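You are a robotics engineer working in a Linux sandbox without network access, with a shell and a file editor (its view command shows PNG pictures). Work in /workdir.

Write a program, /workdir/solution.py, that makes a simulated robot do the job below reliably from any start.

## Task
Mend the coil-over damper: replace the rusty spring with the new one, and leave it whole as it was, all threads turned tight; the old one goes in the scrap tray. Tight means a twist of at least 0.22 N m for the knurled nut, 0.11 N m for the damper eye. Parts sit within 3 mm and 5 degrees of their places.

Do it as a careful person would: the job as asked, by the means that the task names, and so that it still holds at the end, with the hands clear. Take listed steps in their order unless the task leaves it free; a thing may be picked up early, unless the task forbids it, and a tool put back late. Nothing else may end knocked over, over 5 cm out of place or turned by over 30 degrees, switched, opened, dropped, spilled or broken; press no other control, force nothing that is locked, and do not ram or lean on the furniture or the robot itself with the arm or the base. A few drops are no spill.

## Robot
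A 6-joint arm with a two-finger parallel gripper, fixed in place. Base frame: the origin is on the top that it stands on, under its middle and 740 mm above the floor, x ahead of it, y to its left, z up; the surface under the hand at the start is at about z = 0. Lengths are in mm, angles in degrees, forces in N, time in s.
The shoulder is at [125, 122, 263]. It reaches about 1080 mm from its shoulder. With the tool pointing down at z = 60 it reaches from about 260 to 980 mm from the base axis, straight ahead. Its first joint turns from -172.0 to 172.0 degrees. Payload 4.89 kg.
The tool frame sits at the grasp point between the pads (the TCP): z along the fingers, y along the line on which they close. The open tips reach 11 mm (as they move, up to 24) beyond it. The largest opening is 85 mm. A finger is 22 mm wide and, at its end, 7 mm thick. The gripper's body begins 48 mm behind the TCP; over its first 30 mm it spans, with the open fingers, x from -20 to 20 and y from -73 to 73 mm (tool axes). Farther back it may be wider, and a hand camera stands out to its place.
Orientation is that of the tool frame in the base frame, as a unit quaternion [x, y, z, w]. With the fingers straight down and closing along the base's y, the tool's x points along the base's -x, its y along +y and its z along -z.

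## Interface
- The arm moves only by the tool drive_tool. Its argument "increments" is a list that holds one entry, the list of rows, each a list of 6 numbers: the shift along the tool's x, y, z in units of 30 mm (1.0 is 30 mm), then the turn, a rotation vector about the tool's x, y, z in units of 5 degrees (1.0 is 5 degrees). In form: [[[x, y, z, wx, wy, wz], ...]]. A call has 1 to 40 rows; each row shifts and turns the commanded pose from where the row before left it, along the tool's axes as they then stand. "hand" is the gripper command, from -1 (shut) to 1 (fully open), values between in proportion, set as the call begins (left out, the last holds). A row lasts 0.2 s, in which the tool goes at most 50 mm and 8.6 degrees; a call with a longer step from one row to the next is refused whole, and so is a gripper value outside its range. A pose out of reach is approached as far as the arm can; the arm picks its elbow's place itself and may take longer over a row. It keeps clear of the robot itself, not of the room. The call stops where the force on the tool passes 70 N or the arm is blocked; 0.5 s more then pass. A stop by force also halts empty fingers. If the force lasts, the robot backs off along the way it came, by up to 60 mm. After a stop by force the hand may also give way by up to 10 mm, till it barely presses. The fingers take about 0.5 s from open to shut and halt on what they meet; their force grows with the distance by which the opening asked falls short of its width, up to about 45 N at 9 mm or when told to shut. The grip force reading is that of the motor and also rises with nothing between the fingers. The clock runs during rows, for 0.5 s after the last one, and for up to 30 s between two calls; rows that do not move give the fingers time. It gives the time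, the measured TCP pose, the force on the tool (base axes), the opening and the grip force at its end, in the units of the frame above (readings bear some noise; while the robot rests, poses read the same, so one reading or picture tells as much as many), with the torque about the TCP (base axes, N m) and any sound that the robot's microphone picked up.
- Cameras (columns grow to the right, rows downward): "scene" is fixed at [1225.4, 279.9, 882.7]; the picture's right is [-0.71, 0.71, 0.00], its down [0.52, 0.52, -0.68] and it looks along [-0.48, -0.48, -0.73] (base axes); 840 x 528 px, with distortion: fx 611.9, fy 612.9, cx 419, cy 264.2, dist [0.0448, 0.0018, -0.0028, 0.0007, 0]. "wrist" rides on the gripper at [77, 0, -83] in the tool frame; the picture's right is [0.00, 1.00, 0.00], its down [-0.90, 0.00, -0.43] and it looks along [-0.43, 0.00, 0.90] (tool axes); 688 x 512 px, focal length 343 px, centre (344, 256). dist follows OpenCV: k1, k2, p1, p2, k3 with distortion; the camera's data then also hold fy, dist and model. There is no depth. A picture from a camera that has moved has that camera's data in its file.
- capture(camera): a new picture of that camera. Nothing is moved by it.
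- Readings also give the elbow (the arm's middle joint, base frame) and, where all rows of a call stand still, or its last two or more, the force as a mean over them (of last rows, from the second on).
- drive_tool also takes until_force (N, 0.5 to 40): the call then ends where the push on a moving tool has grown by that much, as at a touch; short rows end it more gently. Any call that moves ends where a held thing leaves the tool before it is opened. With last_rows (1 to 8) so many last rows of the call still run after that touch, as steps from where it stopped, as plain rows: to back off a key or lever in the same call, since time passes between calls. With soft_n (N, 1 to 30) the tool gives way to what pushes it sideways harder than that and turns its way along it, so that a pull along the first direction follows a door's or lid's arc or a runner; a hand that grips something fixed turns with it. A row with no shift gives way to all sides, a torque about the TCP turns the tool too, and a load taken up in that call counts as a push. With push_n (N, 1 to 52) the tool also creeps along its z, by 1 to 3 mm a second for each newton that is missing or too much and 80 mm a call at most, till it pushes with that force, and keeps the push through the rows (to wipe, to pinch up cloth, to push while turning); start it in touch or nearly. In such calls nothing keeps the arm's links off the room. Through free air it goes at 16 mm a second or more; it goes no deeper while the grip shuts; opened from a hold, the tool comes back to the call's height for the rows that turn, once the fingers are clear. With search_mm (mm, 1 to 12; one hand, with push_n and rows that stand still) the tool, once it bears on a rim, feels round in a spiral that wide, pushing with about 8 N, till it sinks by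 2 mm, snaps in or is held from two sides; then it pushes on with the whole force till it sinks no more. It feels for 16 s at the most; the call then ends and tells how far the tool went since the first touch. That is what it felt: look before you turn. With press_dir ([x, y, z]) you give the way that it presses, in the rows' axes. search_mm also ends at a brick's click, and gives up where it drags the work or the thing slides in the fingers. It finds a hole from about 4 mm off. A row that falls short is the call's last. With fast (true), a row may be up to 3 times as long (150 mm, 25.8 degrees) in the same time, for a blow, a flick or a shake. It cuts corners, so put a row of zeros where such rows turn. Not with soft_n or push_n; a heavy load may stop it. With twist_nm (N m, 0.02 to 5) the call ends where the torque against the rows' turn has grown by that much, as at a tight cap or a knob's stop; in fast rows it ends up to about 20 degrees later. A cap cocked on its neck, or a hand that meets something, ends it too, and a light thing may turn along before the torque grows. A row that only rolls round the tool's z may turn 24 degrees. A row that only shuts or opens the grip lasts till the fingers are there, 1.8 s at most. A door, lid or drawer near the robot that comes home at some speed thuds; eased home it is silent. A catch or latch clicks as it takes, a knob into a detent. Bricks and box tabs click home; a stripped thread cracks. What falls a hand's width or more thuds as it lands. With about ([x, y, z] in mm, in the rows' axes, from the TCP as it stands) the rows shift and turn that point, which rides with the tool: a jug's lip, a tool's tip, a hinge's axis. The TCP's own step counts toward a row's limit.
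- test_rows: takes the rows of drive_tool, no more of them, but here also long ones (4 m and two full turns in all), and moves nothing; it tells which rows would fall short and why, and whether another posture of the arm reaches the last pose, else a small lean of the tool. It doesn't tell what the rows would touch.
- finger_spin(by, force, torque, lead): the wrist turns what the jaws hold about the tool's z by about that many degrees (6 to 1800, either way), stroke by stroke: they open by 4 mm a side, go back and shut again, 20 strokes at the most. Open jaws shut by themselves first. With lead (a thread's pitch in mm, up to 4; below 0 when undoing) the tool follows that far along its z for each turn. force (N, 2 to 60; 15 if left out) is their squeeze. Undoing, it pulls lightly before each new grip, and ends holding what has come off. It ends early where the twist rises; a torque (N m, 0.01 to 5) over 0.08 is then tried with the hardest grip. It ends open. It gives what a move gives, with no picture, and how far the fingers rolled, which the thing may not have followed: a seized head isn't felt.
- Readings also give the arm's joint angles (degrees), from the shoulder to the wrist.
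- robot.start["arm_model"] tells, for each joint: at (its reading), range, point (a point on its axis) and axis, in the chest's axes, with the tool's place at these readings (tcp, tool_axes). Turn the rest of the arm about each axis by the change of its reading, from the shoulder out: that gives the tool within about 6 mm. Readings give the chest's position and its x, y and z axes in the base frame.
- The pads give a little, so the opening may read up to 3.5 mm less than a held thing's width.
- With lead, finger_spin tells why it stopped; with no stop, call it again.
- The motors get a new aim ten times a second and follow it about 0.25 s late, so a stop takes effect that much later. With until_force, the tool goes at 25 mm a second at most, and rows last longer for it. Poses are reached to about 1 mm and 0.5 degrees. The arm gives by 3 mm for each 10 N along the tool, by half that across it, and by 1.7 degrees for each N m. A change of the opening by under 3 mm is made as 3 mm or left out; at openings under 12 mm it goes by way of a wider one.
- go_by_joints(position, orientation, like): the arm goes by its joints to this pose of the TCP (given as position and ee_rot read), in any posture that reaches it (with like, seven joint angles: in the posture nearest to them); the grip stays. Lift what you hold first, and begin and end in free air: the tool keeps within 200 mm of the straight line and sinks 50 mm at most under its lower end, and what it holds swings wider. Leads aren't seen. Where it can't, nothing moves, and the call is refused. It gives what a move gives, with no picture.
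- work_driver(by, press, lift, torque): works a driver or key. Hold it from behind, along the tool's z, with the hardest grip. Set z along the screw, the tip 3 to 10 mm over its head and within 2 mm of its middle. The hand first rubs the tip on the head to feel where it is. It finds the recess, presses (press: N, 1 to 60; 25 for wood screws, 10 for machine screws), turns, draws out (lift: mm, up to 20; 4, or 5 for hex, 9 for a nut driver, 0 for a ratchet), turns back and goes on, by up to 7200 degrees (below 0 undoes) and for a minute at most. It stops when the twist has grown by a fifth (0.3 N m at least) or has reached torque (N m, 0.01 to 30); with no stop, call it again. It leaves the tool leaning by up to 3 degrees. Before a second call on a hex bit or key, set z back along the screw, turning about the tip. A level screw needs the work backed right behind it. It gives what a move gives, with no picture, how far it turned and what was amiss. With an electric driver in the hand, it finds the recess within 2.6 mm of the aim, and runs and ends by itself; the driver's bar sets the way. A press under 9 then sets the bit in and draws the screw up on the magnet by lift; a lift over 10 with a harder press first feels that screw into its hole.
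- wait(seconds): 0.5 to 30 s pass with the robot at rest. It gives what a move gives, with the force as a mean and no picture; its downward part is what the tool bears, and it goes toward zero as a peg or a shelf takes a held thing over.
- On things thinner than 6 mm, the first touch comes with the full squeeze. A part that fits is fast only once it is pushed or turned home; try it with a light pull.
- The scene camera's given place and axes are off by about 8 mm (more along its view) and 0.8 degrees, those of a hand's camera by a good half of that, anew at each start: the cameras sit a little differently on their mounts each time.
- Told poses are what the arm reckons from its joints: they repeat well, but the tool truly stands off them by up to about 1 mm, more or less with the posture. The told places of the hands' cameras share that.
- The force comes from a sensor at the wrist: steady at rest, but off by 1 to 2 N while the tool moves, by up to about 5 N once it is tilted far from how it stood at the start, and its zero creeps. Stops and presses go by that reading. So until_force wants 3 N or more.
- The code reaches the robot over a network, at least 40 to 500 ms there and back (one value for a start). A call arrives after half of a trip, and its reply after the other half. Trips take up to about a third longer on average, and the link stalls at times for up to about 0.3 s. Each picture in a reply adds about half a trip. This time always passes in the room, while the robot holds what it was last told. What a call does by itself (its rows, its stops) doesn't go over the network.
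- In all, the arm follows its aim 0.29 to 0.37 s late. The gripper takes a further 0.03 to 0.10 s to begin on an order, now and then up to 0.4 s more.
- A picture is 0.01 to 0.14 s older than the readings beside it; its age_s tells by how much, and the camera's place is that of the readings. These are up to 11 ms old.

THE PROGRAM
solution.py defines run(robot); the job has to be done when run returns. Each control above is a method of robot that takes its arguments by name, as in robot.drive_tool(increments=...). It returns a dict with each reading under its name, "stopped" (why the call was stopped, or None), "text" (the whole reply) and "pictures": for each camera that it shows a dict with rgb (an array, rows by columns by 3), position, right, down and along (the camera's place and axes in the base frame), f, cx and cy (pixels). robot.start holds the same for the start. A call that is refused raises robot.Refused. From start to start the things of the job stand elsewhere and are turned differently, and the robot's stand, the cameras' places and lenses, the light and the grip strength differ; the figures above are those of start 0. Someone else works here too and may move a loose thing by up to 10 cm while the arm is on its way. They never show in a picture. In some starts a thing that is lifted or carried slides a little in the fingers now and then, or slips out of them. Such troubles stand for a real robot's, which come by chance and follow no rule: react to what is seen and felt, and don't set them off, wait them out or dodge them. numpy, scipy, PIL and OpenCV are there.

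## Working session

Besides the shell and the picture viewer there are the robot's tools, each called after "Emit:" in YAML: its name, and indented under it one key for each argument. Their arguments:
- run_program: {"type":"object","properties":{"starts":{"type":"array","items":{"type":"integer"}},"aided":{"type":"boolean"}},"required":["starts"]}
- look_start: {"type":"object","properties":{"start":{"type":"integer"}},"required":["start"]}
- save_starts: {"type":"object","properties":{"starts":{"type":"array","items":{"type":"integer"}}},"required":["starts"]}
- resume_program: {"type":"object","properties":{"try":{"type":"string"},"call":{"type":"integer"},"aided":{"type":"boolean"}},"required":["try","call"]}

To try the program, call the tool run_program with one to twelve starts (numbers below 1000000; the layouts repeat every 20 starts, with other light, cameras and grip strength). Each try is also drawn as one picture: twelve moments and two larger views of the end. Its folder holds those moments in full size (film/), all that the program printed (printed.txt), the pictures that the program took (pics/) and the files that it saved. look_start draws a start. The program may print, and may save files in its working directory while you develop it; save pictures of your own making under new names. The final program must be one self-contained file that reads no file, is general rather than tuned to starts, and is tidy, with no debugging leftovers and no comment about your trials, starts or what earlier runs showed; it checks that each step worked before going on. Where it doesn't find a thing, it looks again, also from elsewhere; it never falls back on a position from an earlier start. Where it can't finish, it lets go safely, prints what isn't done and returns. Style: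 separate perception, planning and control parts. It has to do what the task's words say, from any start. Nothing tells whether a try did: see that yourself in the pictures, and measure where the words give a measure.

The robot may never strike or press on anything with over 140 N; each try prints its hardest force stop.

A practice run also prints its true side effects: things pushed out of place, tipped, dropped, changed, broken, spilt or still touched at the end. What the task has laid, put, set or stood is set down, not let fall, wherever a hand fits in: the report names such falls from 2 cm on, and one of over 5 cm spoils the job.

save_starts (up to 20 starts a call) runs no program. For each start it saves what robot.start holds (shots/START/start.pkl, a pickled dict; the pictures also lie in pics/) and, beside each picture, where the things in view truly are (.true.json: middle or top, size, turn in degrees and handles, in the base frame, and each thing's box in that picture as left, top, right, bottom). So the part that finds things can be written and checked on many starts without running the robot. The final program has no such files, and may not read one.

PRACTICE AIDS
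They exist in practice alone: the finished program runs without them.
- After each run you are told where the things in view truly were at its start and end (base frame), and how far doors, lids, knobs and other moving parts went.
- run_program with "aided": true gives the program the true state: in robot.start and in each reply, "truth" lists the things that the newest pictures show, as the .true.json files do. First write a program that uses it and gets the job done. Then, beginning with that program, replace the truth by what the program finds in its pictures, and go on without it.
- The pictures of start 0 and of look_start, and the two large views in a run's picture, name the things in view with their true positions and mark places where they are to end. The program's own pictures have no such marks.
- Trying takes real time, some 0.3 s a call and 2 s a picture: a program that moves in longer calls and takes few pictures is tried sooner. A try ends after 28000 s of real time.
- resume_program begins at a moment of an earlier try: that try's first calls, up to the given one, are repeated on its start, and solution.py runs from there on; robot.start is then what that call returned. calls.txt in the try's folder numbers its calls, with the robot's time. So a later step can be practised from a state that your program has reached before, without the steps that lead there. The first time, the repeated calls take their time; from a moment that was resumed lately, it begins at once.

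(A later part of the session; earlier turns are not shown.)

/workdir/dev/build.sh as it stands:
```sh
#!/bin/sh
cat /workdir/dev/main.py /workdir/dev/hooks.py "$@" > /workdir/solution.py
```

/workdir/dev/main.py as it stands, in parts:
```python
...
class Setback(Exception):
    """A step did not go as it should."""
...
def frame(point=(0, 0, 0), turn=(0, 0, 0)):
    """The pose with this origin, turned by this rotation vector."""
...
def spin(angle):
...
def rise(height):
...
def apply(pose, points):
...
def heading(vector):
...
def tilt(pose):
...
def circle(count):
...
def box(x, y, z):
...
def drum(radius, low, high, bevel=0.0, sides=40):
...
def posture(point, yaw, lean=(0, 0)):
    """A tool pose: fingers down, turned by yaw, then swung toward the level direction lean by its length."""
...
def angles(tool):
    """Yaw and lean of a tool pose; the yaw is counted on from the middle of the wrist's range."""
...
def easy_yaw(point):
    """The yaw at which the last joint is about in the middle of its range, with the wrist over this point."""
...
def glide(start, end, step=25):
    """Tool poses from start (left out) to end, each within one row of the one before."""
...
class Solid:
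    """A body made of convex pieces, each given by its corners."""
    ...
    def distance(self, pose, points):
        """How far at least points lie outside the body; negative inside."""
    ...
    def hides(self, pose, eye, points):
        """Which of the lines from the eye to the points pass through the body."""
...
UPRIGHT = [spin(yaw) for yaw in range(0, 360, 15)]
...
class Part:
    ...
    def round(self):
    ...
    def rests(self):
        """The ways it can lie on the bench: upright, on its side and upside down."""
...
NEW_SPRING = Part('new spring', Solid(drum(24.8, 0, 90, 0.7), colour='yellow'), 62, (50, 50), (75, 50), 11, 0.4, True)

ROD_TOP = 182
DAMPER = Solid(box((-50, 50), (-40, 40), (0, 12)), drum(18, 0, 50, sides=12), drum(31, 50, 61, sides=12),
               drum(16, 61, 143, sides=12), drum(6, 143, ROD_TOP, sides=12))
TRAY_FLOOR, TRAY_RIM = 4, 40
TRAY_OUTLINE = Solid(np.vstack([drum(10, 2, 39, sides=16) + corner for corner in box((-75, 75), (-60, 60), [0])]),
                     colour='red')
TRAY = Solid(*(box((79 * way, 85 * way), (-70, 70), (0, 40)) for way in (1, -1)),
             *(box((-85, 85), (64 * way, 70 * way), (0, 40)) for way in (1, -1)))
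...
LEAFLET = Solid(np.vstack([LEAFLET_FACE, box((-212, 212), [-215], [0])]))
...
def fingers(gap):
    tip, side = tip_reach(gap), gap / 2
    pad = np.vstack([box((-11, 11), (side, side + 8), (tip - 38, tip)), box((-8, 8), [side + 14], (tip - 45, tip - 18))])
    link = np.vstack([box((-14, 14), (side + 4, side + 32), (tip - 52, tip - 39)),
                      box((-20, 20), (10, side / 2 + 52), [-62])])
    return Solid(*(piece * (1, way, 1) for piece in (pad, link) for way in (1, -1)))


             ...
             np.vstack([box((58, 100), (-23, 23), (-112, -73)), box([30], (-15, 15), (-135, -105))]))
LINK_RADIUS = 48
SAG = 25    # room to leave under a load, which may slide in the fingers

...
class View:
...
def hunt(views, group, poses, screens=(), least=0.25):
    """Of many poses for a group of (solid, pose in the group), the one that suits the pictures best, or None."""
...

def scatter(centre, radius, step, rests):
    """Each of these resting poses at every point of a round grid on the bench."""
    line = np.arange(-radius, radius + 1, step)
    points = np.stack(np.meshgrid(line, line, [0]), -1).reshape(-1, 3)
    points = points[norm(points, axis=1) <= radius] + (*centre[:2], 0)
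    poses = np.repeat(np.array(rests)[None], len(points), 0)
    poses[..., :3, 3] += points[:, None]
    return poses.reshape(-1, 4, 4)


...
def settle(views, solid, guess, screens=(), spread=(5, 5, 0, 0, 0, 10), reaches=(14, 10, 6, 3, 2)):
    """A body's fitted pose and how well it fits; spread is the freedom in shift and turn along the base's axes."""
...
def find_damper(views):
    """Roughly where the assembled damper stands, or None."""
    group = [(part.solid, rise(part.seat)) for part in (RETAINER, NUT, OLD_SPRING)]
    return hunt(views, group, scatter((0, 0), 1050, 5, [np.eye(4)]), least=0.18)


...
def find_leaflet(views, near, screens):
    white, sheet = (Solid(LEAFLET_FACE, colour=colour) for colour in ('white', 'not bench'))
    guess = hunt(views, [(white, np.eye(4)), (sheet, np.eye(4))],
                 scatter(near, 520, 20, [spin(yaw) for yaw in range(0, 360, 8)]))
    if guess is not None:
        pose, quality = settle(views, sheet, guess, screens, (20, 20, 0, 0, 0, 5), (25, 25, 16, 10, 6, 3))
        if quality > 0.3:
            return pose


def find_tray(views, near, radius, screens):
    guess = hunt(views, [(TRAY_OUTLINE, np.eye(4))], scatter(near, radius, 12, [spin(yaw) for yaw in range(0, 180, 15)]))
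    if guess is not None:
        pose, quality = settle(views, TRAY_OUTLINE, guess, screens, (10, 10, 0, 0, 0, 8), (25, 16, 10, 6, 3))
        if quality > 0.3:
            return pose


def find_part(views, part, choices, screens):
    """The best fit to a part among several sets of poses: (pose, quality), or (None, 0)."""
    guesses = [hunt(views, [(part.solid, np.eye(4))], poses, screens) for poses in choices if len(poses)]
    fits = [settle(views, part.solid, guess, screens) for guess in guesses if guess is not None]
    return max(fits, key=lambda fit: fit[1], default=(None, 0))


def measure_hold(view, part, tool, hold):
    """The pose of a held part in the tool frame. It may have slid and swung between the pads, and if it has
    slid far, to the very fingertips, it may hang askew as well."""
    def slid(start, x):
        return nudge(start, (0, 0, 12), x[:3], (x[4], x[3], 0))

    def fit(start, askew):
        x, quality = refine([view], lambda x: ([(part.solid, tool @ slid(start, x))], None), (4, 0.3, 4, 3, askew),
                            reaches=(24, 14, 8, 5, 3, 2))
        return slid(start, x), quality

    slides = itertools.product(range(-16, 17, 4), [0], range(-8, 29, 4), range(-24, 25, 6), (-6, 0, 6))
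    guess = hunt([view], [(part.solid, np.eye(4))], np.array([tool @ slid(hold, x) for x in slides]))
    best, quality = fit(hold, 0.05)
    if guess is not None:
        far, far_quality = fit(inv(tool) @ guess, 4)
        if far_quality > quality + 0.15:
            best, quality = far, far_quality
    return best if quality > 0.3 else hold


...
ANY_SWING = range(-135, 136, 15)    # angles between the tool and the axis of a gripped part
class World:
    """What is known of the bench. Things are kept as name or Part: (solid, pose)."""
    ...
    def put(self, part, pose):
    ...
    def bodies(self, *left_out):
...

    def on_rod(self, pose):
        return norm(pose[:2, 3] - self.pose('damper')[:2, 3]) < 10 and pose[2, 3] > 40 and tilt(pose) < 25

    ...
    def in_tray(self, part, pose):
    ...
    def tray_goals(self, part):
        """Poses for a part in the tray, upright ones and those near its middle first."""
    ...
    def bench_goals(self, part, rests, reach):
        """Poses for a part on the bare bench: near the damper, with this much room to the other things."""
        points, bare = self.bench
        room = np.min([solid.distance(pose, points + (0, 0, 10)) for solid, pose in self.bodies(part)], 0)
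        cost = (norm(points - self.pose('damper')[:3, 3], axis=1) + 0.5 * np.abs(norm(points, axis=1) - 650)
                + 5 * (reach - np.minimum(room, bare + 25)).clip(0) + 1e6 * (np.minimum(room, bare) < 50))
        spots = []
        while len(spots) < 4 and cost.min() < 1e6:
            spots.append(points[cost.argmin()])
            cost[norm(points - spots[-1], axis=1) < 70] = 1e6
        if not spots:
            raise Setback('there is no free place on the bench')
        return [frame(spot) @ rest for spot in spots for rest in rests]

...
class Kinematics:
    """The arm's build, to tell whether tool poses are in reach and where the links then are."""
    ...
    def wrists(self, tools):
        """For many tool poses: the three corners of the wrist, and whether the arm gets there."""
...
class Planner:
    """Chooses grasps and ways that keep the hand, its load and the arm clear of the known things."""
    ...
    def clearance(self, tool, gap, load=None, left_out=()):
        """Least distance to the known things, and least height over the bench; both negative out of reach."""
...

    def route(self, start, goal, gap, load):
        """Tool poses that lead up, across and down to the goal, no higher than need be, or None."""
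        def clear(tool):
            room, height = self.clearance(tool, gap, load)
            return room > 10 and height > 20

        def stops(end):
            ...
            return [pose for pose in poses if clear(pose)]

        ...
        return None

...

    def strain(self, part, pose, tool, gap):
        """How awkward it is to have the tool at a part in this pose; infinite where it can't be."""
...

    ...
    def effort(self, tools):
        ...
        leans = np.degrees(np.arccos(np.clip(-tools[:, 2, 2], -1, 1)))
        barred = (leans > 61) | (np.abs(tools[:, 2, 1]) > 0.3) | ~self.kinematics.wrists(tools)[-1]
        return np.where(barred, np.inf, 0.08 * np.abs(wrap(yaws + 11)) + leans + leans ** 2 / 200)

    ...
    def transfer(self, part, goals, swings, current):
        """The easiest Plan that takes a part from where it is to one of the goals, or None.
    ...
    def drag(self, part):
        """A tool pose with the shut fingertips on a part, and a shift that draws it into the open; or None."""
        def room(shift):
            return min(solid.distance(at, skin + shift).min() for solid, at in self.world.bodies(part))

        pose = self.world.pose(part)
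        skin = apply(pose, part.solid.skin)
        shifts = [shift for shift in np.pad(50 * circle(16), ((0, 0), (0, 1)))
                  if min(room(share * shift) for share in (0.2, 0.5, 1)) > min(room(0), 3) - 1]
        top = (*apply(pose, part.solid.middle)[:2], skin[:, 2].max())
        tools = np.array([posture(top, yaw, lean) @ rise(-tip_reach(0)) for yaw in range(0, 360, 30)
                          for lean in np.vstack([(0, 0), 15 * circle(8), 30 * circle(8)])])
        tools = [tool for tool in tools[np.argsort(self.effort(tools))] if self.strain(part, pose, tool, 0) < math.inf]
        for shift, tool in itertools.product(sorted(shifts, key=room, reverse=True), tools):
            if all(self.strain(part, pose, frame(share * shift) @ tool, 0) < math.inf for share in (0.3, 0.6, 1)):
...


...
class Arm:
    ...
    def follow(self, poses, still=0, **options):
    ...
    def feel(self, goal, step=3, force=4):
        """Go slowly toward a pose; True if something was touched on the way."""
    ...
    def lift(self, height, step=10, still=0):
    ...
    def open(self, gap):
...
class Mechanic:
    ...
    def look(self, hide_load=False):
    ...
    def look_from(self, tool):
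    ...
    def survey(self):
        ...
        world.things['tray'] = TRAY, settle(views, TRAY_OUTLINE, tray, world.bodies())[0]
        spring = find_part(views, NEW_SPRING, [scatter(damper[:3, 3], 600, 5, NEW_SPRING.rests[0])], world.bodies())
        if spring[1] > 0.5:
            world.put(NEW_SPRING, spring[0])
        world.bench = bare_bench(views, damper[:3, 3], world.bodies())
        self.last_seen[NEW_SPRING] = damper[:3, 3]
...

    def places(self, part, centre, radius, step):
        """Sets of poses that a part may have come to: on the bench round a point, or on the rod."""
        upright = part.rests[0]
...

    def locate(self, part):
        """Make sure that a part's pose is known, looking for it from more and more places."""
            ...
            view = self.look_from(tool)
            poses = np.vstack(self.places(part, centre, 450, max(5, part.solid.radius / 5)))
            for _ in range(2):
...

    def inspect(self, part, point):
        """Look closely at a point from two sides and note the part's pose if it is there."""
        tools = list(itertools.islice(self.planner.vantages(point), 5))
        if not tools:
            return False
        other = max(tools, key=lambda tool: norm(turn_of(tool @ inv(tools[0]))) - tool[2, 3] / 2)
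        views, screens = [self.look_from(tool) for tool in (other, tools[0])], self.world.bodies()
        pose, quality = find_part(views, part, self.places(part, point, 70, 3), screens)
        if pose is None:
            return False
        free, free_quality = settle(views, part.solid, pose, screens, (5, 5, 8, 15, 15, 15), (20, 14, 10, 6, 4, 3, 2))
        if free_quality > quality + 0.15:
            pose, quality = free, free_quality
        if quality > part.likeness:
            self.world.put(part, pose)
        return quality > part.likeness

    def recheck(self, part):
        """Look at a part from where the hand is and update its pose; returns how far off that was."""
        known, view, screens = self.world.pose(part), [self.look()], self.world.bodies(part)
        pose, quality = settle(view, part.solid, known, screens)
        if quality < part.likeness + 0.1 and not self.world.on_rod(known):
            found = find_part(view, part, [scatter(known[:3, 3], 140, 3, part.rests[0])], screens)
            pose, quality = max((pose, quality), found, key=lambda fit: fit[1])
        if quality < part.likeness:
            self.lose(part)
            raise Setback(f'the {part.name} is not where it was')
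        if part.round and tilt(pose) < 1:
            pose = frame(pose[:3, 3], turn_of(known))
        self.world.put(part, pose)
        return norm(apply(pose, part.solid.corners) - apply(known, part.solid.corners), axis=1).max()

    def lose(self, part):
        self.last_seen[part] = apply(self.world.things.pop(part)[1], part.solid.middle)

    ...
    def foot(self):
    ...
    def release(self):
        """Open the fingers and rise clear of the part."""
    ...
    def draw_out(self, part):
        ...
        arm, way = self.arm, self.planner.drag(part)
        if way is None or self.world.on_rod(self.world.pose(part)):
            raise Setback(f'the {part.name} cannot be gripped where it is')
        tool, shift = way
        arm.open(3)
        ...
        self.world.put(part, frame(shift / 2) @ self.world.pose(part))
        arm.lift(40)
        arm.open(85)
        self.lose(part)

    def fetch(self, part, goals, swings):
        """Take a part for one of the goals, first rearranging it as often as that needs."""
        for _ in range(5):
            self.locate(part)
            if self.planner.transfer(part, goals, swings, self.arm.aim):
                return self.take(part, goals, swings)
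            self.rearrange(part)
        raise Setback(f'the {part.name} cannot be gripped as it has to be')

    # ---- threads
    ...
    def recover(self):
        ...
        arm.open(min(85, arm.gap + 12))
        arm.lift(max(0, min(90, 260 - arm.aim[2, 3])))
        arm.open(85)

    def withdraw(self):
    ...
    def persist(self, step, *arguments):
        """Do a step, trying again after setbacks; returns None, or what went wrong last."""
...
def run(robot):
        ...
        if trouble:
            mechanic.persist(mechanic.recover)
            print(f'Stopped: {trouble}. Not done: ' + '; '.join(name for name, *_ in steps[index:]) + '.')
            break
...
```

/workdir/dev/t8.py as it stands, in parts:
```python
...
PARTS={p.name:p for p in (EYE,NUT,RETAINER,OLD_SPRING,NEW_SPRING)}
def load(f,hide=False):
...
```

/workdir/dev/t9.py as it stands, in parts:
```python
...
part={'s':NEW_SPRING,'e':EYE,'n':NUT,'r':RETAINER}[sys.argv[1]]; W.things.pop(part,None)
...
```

View /tmp/a.png

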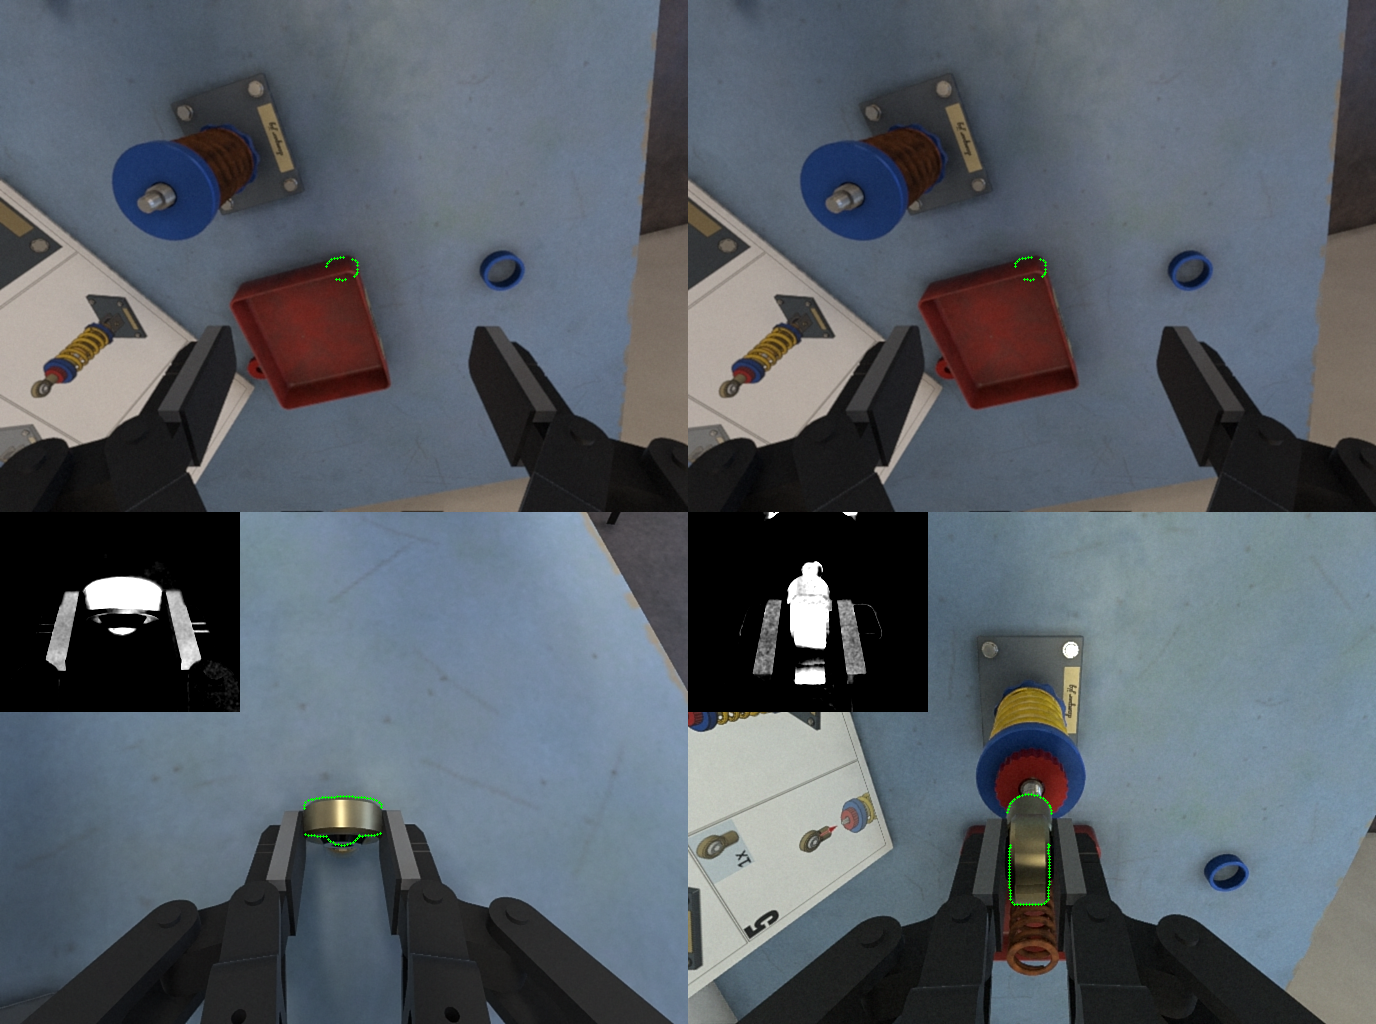

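```bash
cd /workdir && cp dev/main.py dev/main_v2.py && python - <<'EOF'
import re
p='dev/main.py'; s=open(p).read()
def rep(a,b,n=1):
    global s
    assert s.count(a)==n,(s.count(a),a)
    s=s.replace(a,b)

rep('''ROD_TOP = 182
DAMPER = Solid(box((-50, 50), (-40, 40), (0, 12)), drum''','''SPACER = Solid(drum(22, 0, 15), colour='blue')
ROD_TOP, FOOT_TOP = 182, 12
DAMPER = Solid(box((-50, 50), (-40, 40), (0, FOOT_TOP)), drum''')

rep('''def scatter(centre, radius, step, rests):
    """Each of these resting poses at every point of a round grid on the bench."""
    line = np.arange(-radius, radius + 1, step)
    points = np.stack(np.meshgrid(line, line, [0]), -1).reshape(-1, 3)
    points = points[norm(points, axis=1) <= radius] + (*centre[:2], 0)
    poses = np.repeat''','''def grid(centre, radius, step):
    """The points of a round grid on the bench."""
    line = np.arange(-radius, radius + 1.0, step)
    points = np.stack(np.meshgrid(line, line, [0]), -1).reshape(-1, 3)
    return points[norm(points, axis=1) <= radius] + (*centre[:2], 0)


def scatter(points, rests):
    """Each of these resting poses at each of the points."""
    poses = np.repeat''')
rep("scatter((0, 0), 1050, 5, [np.eye(4)])","scatter(grid((0, 0), 1050, 5), [np.eye(4)])")
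rep("scatter(near, 520, 20, [spin","scatter(grid(near, 520, 20), [spin")
rep("guess = hunt(views, [(TRAY_OUTLINE, np.eye(4))], scatter(near, radius, 12, [spin(yaw) for yaw in range(0, 180, 15)]))",
    "guess = hunt(views, [(TRAY_OUTLINE, np.eye(4))], scatter(grid(near, radius, 12), UPRIGHT[:12]))")
rep('''def find_part(views, part, choices, screens):
    """The best fit to a part among several sets of poses: (pose, quality), or (None, 0)."""
    guesses = [hunt(views, [(part.solid, np.eye(4))], poses, screens) for poses in choices if len(poses)]
    fits = [settle(views, part.solid, guess, screens) for guess in guesses if guess is not None]
    return max(fits, key=lambda fit: fit[1], default=(None, 0))
''','''def find_body(views, solid, choices, screens):
    """The best fit to a body among several sets of poses: (pose, quality), or (None, 0)."""
    guesses = [hunt(views, [(solid, np.eye(4))], poses, screens) for poses in choices if len(poses)]
    fits = [settle(views, solid, guess, screens) for guess in guesses if guess is not None]
    return max(fits, key=lambda fit: fit[1], default=(None, 0))


def loosen(views, solid, fit, screens, freedom):
    """A fit freed in height and tilt, as of a thing that leans on another, if that is clearly better."""
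    free = settle(views, solid, fit[0], screens, (5, 5, freedom / 2, *[freedom] * 3), (20, 14, 10, 6, 4, 3, 2))
    return free if free[1] > fit[1] + 0.15 else fit
''')
rep('''    slides = itertools.product(range(-16, 17, 4), [0], range(-8, 29, 4), range(-24, 25, 6), (-6, 0, 6))
    guess = hunt([view], [(part.solid, np.eye(4))], np.array([tool @ slid(hold, x) for x in slides]))
    best, quality = fit(hold, 0.05)
    if guess is not None:
        far, far_quality = fit(inv(tool) @ guess, 4)
        if far_quality > quality + 0.15:
            best, quality = far, far_quality
    return best if quality > 0.3 else hold
''','''    near, quality = fit(hold, 0.05)
    if quality > 0.33:
        return near
    slides = itertools.product(range(-16, 17, 4), [0], range(-8, 29, 4), range(-24, 25, 6), (-6, 0, 6))
    guess = hunt([view], [(part.solid, np.eye(4))], np.array([tool @ slid(hold, x) for x in slides]))
    far, far_quality = (hold, 0) if guess is None else fit(inv(tool) @ guess, 4)
    return far if far_quality > max(0.3, quality + 0.15) else hold
''')

# World
rep('''    def on_rod(self, pose):''','''    def room(self, points, *left_out):
        """How far each point is from the nearest thing."""
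        return np.min([solid.distance(pose, points) for solid, pose in self.bodies(*left_out)], 0)

    def bare(self, point):
        """How far the bare bench reaches round a point."""
        points, bare = self.bench
        return bare[norm(points[:, :2] - point[:2], axis=1).argmin()]

    def places(self, part, centre, radius, step):
        """Sets of poses that a part may have come to round a point, upright ones first, and on the rod."""
        points = grid(centre, radius, step)
        for key, size, height in (('tray', (85, 70), TRAY_FLOOR), ('damper', (50, 40), FOOT_TOP)):
            points[(np.abs(apply(inv(self.pose(key)), points)[:, :2]) < size).all(1), 2] = height
        points = points[self.room(points + (0, 0, 8), part) > 3]
        on_rod = [self.pose('damper') @ rise(height) @ rest
                  for height in np.arange(part.seat, ROD_TOP + 1, 2) for rest in part.rests[0]]
        return [scatter(points, rests) for rests in part.rests] + [np.array(on_rod)]

    def on_rod(self, pose):''')
rep('''        room = np.min([solid.distance(pose, points + (0, 0, 10)) for solid, pose in self.bodies(part)], 0)
''','''        room = self.room(points + (0, 0, 10), part)
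''')

# Planner
a=s.index('    def route(self, start'); b=s.index('    def strain(self')
s=s[:a]+'''    def ladder(self, tool):
        """Tool poses from this one upward, drawn in toward the base where the arm's reach ends."""
        rungs, inward = [tool], -tool[:2, 3] / norm(tool[:2, 3])
        while len(rungs) < 2 or rungs[-1][2, 3] < 415:
            tries = np.array([frame((*(way * inward), 25)) @ rungs[-1] for way in range(0, 41, 5)])
            reached = self.kinematics.wrists(tries)[-1]
            if not reached.any():
                break
            rungs.append(tries[reached.argmax()])
        return rungs

    def route(self, start, goal, gap, load):
        """Tool poses that lead up, across and down to the goal, no higher than need be, or None."""
        def clear(tool):
            room, height = self.clearance(tool, gap, load)
            return room > 10 and height > 20

        def climbs(end):
            rungs = self.ladder(end)
            blocked = itertools.dropwhile(lambda index: not clear(rungs[index]), range(len(rungs)))
            return [rungs[:index + 1] for index in itertools.takewhile(lambda index: clear(rungs[index]), blocked)]

        pairs = itertools.product(climbs(start), climbs(goal))
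        for up, down in sorted(pairs, key=lambda pair: len(pair[0]) + len(pair[1])):
            across = glide(up[-1], down[-1], 20)
            if all(clear(across[index]) for index in np.argsort(np.arange(len(across)) * 0.618 % 1)):
                return up[1:] + glide(up[-1], down[-1]) + down[-2::-1]
        return None

    def vantages(self, point):
        """Tool poses from which the hand camera has a clear sight of a point, near and upright ones first."""
        leans = [(size, heading(point) + side) for size in (25, 45) for side in (0, 40, -40)]
        options = itertools.product((110, 170, 240, 320), [(0, 0), *leans], (0, 90), (0, 70, -70, 140, -140))
        for height, (size, way), short, turn in sorted(options, key=lambda option: option[0] + 4 * option[1][0]):
            tool = posture(point, easy_yaw(point) + turn, size * spin(way)[:2, 0]) @ frame((short, 0, -height))
            camera = apply(tool, CAMERA)
            aside = point + 0.1 * (camera - point) + box((-12, 12), (-12, 12), [0])
            if (short < 0.5 * height and min(self.clearance(tool, 85)) > 20
                    and not any(solid.hides(pose, camera, aside).any() for solid, pose in self.world.bodies())):
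                yield tool

    def vantage_pair(self, point):
        """Two vantages with lines of sight well apart, or as many as there are."""
        def sight(tool):
            return apply(tool, CAMERA) - point

        def merit(tool):
            return norm(np.cross(sight(tool), sight(tools[0]))) / norm(sight(tool)) ** 2

        tools = list(itertools.islice(self.vantages(point), 10))
        return [max(tools[1:], key=merit), tools[0]] if len(tools) > 1 else tools

'''+s[b:]
rep("LINK_RADIUS = 48\n","CAMERA = (77, 0, -83)\nLINK_RADIUS = 48\n")
rep("barred = (leans > 61)","barred = (leans > 66)")
rep('''        def room(shift):
            return min(solid.distance(at, skin + shift).min() for solid, at in self.world.bodies(part))

        pose = self.world.pose(part)
        skin = apply(pose, part.solid.skin)
''','''        def room(shift):
            return self.world.room(skin + shift, part).min()

        def cost(shift):
            end = middle + shift
            return 0.7 * max(800, norm(end[:2])) - min(60, room(shift), self.world.bare(end) - 10)

        pose = self.world.pose(part)
        skin, middle = apply(pose, part.solid.skin), apply(pose, part.solid.middle)
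''')
rep("top = (*apply(pose, part.solid.middle)[:2], skin[:, 2].max())","top = (*middle[:2], skin[:, 2].max())")
rep("for lean in np.vstack([(0, 0), 15 * circle(8), 30 * circle(8)])])","for lean in np.vstack([(0, 0), *(size * circle(8) for size in (15, 30, 45))])])")
rep("itertools.product(sorted(shifts, key=room, reverse=True), tools)","itertools.product(sorted(shifts, key=cost)[:5], tools)")

# Mechanic
rep('''        spring = find_part(views, NEW_SPRING, [scatter(damper[:3, 3], 600, 5, NEW_SPRING.rests[0])], world.bodies())
        if spring[1] > 0.5:
            world.put(NEW_SPRING, spring[0])
''','''        around = [scatter(grid(damper[:3, 3], 600, 5), [np.eye(4)])]
        for key, solid in ((NEW_SPRING, NEW_SPRING.solid), ('spacer', SPACER)):
            pose, quality = find_body(views, solid, around, world.bodies())
            if quality > 0.5:
                world.things[key] = solid, pose
''')
a=s.index('    def places(self, part, centre, radius, step):\n        """Sets of poses that a part may have come to: on the bench'); b=s.index('    def locate(self')
s=s[:a]+s[b:]
rep("np.vstack(self.places(part, centre, 450","np.vstack(self.world.places(part, centre, 450")
a=s.index('    def inspect(self'); b=s.index('    def lose(self')
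s=s[:a]+'''    def inspect(self, part, point):
        """Look closely at a point from two sides and note the part's pose if it is there."""
        world = self.world
        views = [self.look_from(tool) for tool in self.planner.vantage_pair(point)]
        fit = find_body(views, part.solid, world.places(part, point, 70, 3), world.bodies())
        if fit[0] is None:
            return False
        pose, quality = loosen(views, part.solid, fit, world.bodies(), 15)
        if quality > part.likeness and (world.on_rod(pose) or world.room(apply(pose, [part.solid.middle])) > 2):
            world.put(part, pose)
        return part in world.things

    def recheck(self, part):
        """Look at a part from where the hand is and update its pose; returns how far off that was."""
        world, solid = self.world, part.solid
        known, view, screens = world.pose(part), [self.look()], world.bodies(part)
        fit = settle(view, solid, known, screens)
        if fit[1] < part.likeness + 0.1:
            fit = loosen(view, solid, fit, screens, 4)
        if fit[1] < part.likeness + 0.1 and not world.on_rod(known):
            found = find_body(view, solid, world.places(part, known[:3, 3], 140, 3)[:1], screens)
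            fit = max(fit, found, key=lambda fit: fit[1])
        pose, quality = fit
        if quality < part.likeness:
            self.lose(part)
            raise Setback(f'the {part.name} is not where it was')
        change = inv(known) @ pose
        if part.round and tilt(change) < 30:
            pose = pose @ spin(-heading(change[:, 0]))
        world.put(part, pose)
        return norm(apply(pose, solid.corners) - apply(known, solid.corners), axis=1).max()

'''+s[b:]
rep('''        if way is None or self.world.on_rod(self.world.pose(part)):
            raise''','''        if way is None or self.world.on_rod(self.world.pose(part)):
            self.lose(part)
            raise''')
rep('''        arm.lift(40)
        arm.open(85)''','''        arm.follow(self.planner.ladder(arm.aim)[1:3])
        arm.open(85)''')
rep('''        arm.lift(max(0, min(90, 260 - arm.aim[2, 3])))
        arm.open(85)
''','''        arm.follow(self.planner.ladder(arm.aim)[1:5])
        arm.open(85)

    def let_go(self):
        """As a last resort, lower the held part onto whatever is under it."""
        if self.load and self.arm.width:
            self.arm.feel(rise(-self.foot() - 10) @ self.arm.aim)
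            self.release()
''')
rep('''            mechanic.persist(mechanic.recover)
''','''            if mechanic.persist(mechanic.recover):
                mechanic.let_go()
''')
rep('''        self.locate(part)
        if world.in_tray(part, world.pose(part)) and not self.planner.transfer(part, world.tray_goals(part), ANY_SWING,
                                                                                self.arm.aim):
            return
        self.fetch(part, world.tray_goals(part), ANY_SWING)
''','''        self.locate(part)
        goals = world.tray_goals(part)
        if world.in_tray(part, world.pose(part)) and not self.planner.transfer(part, goals, ANY_SWING, self.arm.aim):
            return
        self.fetch(part, goals, ANY_SWING)
''')
open(p,'w').write(s)
h=open('dev/hooks.py').read().replace('find_part','find_body'); open('dev/hooks.py','w').write(h)
EOF
awk 'length>120{print FILENAME": "FNR": "length}' dev/main.py; cat dev/t9.py; cat dev/t7.py | head -40
```

```text
dev/main.py: 238: 121
import sys,pickle,time,glob
sys.path.insert(0,'dev')
from main import *
s=pickle.load(open('shots/1/start.pkl','rb'))
K=Kinematics(s); W=World(); P=Planner(W,K)
d=frame((810,-155,0)); W.things['damper']=DAMPER,d; W.things['tray']=TRAY,frame((1030,-155,0)); W.things['leaflet']=LEAFLET,frame((925,-287,0),(0,0,1.5))
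W.put(EYE,frame((650,-135,0),(0,0,158))); W.put(NUT,frame((720,-5,0))); W.put(RETAINER,frame((590,-254,0)))
cur=posture((700,0,260),0); SW=range(-135,136,15); rng=np.random.default_rng(0)
part={'s':NEW_SPRING,'e':EYE,'n':NUT,'r':RETAINER}[sys.argv[1]]; W.things.pop(part,None)
im=np.full((600,700,3),255,np.uint8); px=lambda p:(int(p[0]-500),int(150-p[1]))
for so,po in W.bodies():
    for pc in so.pieces: cv2.polylines(im,[cv2.convexHull(np.array([px(q) for q in apply(po,pc)]))],True,(0,0,0))
def room(pose): return min(so.distance(po,apply(pose,part.solid.skin)).min() for so,po in W.bodies(part))
n=bad=0
while n<120:
    p=np.array([810,-155,0])+np.r_[rng.uniform(-200,170),rng.uniform(-130,160),0]
    rests=part.rests[1] if part in (NEW_SPRING,EYE) else part.rests[0]
    pose=frame(p)@rests[rng.integers(len(rests))]
    r=room(pose)
    if r<0 or (r>4 and n%2) or W.in_tray(part,pose): continue
    W.put(part,pose); n+=1
    ok=P.transfer(part,[frame((640,60,0))@r for r in UPRIGHT+part.lying],SW,cur) is not None
    if not ok: t=time.time(); dr=P.drag(part); print(np.round(p), dr and (np.round(angles(dr[0])[1]),np.round(dr[1])),round(time.time()-t,1))
    bad+=not ok
    cv2.polylines(im,[cv2.convexHull(np.array([px(q) for q in apply(pose,part.solid.corners)]))],True,(0,200,0) if ok else (0,0,255),1+(not ok))
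print(bad,n); cv2.imwrite(f'/tmp/g_{sys.argv[1]}.png',im[:520,50:650])
import sys,pickle,time,glob
sys.path.insert(0,'dev')
from main import *
s=pickle.load(open('shots/1/start.pkl','rb'))
K=Kinematics(s); W=World(); P=Planner(W,K)
d=frame((810,-155,0)); W.things['damper']=DAMPER,d; W.things['tray']=TRAY,frame((1030,-155,0)); W.things['leaflet']=LEAFLET,frame((925,-287,0),(0,0,1.5))
W.put(OLD_SPRING,d@rise(61)); W.put(NEW_SPRING,frame((873,-232,0)))
cur=posture((700,0,260),0)
def plan(part,goals,sw):
    t=time.time(); pl=P.transfer(part,goals,sw,cur)
    if pl is None: print(part.name,None,round(time.time()-t,1)); return
    g=P.destination(part,pl.hold,pl.width,goals)[0]
    print(part.name,[(np.round(x[:3,3]).tolist(),round(angles(x)[0]),np.round(angles(x)[1]).tolist()) for x in (pl.tool,g@inv(pl.hold))]+[pl.gap], round(time.time()-t,1))
    return pl,g
SW=range(-135,136,15)
plan(NEW_SPRING,[d@rise(61)@spin(a) for a in range(0,360,15)],(0,-15,15,-30,30))
pl,g=plan(OLD_SPRING,W.tray_goals(OLD_SPRING),SW)
del W.things[OLD_SPRING]
t=time.time(); r=P.route(rise(136)@pl.tool,rise(77)@g@inv(pl.hold),50,(OLD_SPRING,pl.hold)); print(r and [np.round(x[:3,3]).tolist() for x in r],time.time()-t)
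for part in (NEW_SPRING,EYE,NUT,RETAINER):
  for rest in [part.rests[1][k] for k in (0,5,11)]+([part.rests[2][0]] if len(part.rests)>2 else []):
    W.put(part,frame((650,-20,0))@rest)
    plan(part,[frame((680,20,0))@spin(a) for a in range(0,360,15)],SW) or plan(part,[frame((680,20,0))@r for r in part.lying],SW)
    del W.things[part]
print('start 1 case')
W.put(EYE,frame((660,-136,0),(0,0,158))); W.put(NUT,frame((730,-16,0))); W.put(RETAINER,frame((609,-235,0)))
W.put(OLD_SPRING,frame((696,-114,0))@OLD_SPRING.resting(spin(-22)@pitch(90)))
plan(OLD_SPRING,W.tray_goals(OLD_SPRING),SW)
plan(OLD_SPRING,[frame((620,20,0))@spin(a) for a in range(0,360,15)],SW)
plan(OLD_SPRING,[frame((620,20,0))@r for r in OLD_SPRING.lying],SW)
```

```bash
cd /workdir && cat > dev/t13.py <<'EOF'
import sys,glob,time
sys.path.insert(0,'dev')
from t8 import *
s=pickle.load(open('shots/1/start.pkl','rb'))
K=Kinematics(s); W=World(); P=Planner(W,K)
d=frame((810,-155,0)); W.things['damper']=DAMPER,d; W.things['tray']=TRAY,frame((1030,-155,0)); W.things['leaflet']=LEAFLET,frame((925,-287,0),(0,0,1.5))
def show(t): y,l=angles(t); return np.round(t[:3,3]).tolist(),round(y),np.round(l).tolist()
for pt in [(810,-155,107),(810,-155,154),(810,-155,167),(810,-155,195),(1030,-155,49),(1018,35,25),(1140,-155,5),(1100,-260,5),(900,-155,5),(880,-250,5),(600,0,5),(1100,120,25),(300,-100,5)]:
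    t=time.time(); v=P.vantage_pair(np.array(pt,float)); t=time.time()-t
    ok=[P.route(posture((700,0,300),0),x,85,None) is not None for x in v]+[P.route(v[0],v[-1],85,None) is not None if v else None]
    print(pt,[show(x) for x in v],ok,round(t,2))
for st in (posture((935,0,285),0),posture((945,30,265),20),posture((1017,-145,200),-61,(14,-26))):
    r=P.route(st,posture((700,0,330),0),85,None); print(show(st),K.wrists(st[None])[-1],r and [np.round(x[:3,3]).tolist() for x in r[:4]])
# spacer
for r in sorted(glob.glob('runs/01[12]*')):
    L=[load(f) for f in sorted(glob.glob(r+'/v*.pkl'))[1:14]]
    k=next(i for i,l in enumerate(L) if 'damper' in l[0]['things']); th=L[k][0]['things']; mount=L[k][0]['mount']
    views=[l[2] for l in L[:k-4]]
    for v in views: v.pose=v.told@mount
    sol={'damper':DAMPER,'tray':TRAY,'leaflet':LEAFLET,**{n:p.solid for n,p in PARTS.items()}}
    bodies=[(sol[n],p) for n,p in th.items()]
    t=time.time(); pose,q=find_body(views,SPACER,[scatter(grid(th['damper'][:3,3],600,5),[np.eye(4)])],bodies)
    tr=[l[3].get('spacer ring') for l in L if l[3].get('spacer ring')]
    print(r,len(views),None if pose is None else np.round(pose[:2,3]),round(q,2),tr and tr[0].get('centre'),round(time.time()-t,1))
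EOF
python dev/t13.py
```

```text
(810, -155, 107) [([643.0, -123.0, 277.0], -22, [44.0, -8.0]), ([810.0, -155.0, 427.0], -22, [0.0, -0.0])] [True, True, True] 0.08
(810, -155, 154) [([810.0, -155.0, 264.0], 118, [-0.0, 0.0]), ([810.0, -155.0, 264.0], -22, [0.0, -0.0])] [True, True, True] 0.01
(810, -155, 167) [([810.0, -155.0, 277.0], 118, [-0.0, 0.0]), ([810.0, -155.0, 277.0], -22, [0.0, -0.0])] [True, True, True] 0.01
(810, -155, 195) [([810.0, -155.0, 305.0], 118, [-0.0, 0.0]), ([810.0, -155.0, 305.0], -22, [0.0, -0.0])] [True, True, True] 0.01
(1030, -155, 49) [([990.0, -179.0, 149.0], 120, [21.0, 13.0]), ([984.0, -148.0, 149.0], -20, [25.0, -4.0])] [True, True, True] 0.01
(1018, 35, 25) [([983.0, 4.0, 125.0], 131, [19.0, 17.0]), ([972.0, 33.0, 125.0], -9, [25.0, 1.0])] [True, True, True] 0.01
(1140, -155, 5) [([1059.0, -66.0, 125.0], -159, [30.0, -33.0]), ([1039.0, -141.0, 223.0], -19, [25.0, -3.0])] [True, True, True] 0.05
(1100, -260, 5) [([1030.0, -243.0, 159.0], 116, [24.0, -6.0]), ([1030.0, -243.0, 159.0], -24, [24.0, -6.0])] [True, True, True] 0.02
(900, -155, 5) [([870.0, -120.0, 105.0], -161, [16.0, -19.0]), ([900.0, -155.0, 115.0], 49, [0.0, 0.0])] [True, True, True] 0.02
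(880, -250, 5) [([880.0, -250.0, 115.0], -167, [-0.0, -0.0]), ([880.0, -250.0, 115.0], -27, [0.0, -0.0])] [True, True, True] 0.01
(600, 0, 5) [([600.0, -0.0, 115.0], 129, [-0.0, 0.0]), ([600.0, 0.0, 115.0], -11, [0.0, -0.0])] [True, True, True] 0.01
(1100, 120, 25) [([1054.0, 115.0, 125.0], 135, [25.0, 3.0]), ([1054.0, 115.0, 125.0], -5, [25.0, 3.0])] [True, True, True] 0.01
(300, -100, 5) [([236.0, 116.0, 127.0], -99, [24.0, -38.0]), ([332.0, -184.0, 245.0], 111, [-0.0, 0.0])] [True, True, False] 0.02
([935.0, 0.0, 285.0], 0, [0.0, 0.0]) [False] [[920.0, 0.0, 310.0], [896.0, 0.0, 312.0], [871.0, 0.0, 314.0], [847.0, 0.0, 317.0]]
([945.0, 30.0, 265.0], 20, [0.0, 0.0]) [False] [[925.0, 29.0, 290.0], [903.0, 26.0, 294.0], [880.0, 23.0, 298.0], [858.0, 21.0, 302.0]]
([1017.0, -145.0, 200.0], -61, [14.0, -26.0]) [False] [[1012.0, -144.0, 225.0], [991.0, -135.0, 232.0], [970.0, -125.0, 239.0], [950.0, -115.0, 246.0]]
runs/011_start0 4 [1011.   70.] 1.0 [] 0.1
runs/011_start1 4 [1010.   71.] 0.98 [] 0.1
runs/011_start15 4 [1008.   70.] 1.0 [] 0.3
runs/011_start8 5 [ 764. -665.] 1.0 [] 0.2
runs/012_start17 4 None 0 [] 0.1
runs/012_start2 4 [1010.   71.] 0.99 [] 0.1
runs/012_start3 4 [1012.   21.] 1.0 [] 0.1
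runs/012_start4 4 [960.  71.] 1.0 [] 0.1
runs/012_start5 4 [1010.   71.] 1.0 [] 0.2
runs/012_start6 4 [1010.   71.] 1.0 [] 0.1
runs/012_start7 4 [961.  71.] 1.0 [] 0.1
runs/012_start9 4 [1013.   70.] 0.99 [] 0.1
```

```bash
cd /workdir && python - <<'EOF'
p='dev/main.py'; s=open(p).read()
def rep(a,b,n=1):
    global s
    assert s.count(a)==n,(s.count(a),a)
    s=s.replace(a,b)
rep('''            blocked = itertools.dropwhile(lambda index: not clear(rungs[index]), range(len(rungs)))
            return [rungs[:index + 1] for index in itertools.takewhile(lambda index: clear(rungs[index]), blocked)]
''','''            free = [clear(rung) for rung in rungs] + [False]
            first = int(np.argmax(free))
            return [rungs[:last + 1] for last in range(first, free.index(False, first))]
''')
rep('''    pad = np.vstack([box((-11, 11), (side, side + 8), (tip - 38, tip)), box((-8, 8), [side + 14], (tip - 45, tip - 18))])
''','''    pad = np.vstack([box((-11, 11), (side, side + 8), (tip - 38, tip)),
                     box((-8, 8), [side + 14], (tip - 45, tip - 18))])
''')
open(p,'w').write(s)
EOF
python dev/t13.py | sed -n 14,16p; python dev/t9.py s | tail -12; sh dev/build.sh dev/drops.py
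```

```text
([935.0, 0.0, 285.0], 0, [0.0, 0.0]) [False] [[920.0, 0.0, 310.0], [896.0, 0.0, 312.0], [871.0, 0.0, 314.0], [847.0, 0.0, 317.0]]
([945.0, 30.0, 265.0], 20, [0.0, 0.0]) [False] [[925.0, 29.0, 290.0], [903.0, 26.0, 294.0], [880.0, 23.0, 298.0], [858.0, 21.0, 302.0]]
([1017.0, -145.0, 200.0], -61, [14.0, -26.0]) [False] [[1012.0, -144.0, 225.0], [991.0, -135.0, 232.0], [970.0, -125.0, 239.0], [950.0, -115.0, 246.0]]
Traceback (most recent call last):
  File "/workdir/dev/t9.py", line 23, in <module>
    if not ok: t=time.time(); dr=P.drag(part); print(np.round(p), dr and (np.round(angles(dr[0])[1]),np.round(dr[1])),round(time.time()-t,1))
                                 ~~~~~~^^^^^^
  File "/workdir/dev/main.py", line 827, in drag
    for shift, tool in itertools.product(sorted(shifts, key=cost)[:5], tools):
                                         ~~~~~~^^^^^^^^^^^^^^^^^^
  File "/workdir/dev/main.py", line 817, in cost
    return 0.7 * max(800, norm(end[:2])) - min(60, room(shift), self.world.bare(end) - 10)
                                                                ~~~~~~~~~~~~~~~^^^^^
  File "/workdir/dev/main.py", line 574, in bare
    points, bare = self.bench
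    ^^^^^^^^^^^^
TypeError: cannot unpack non-iterable NoneType object
```

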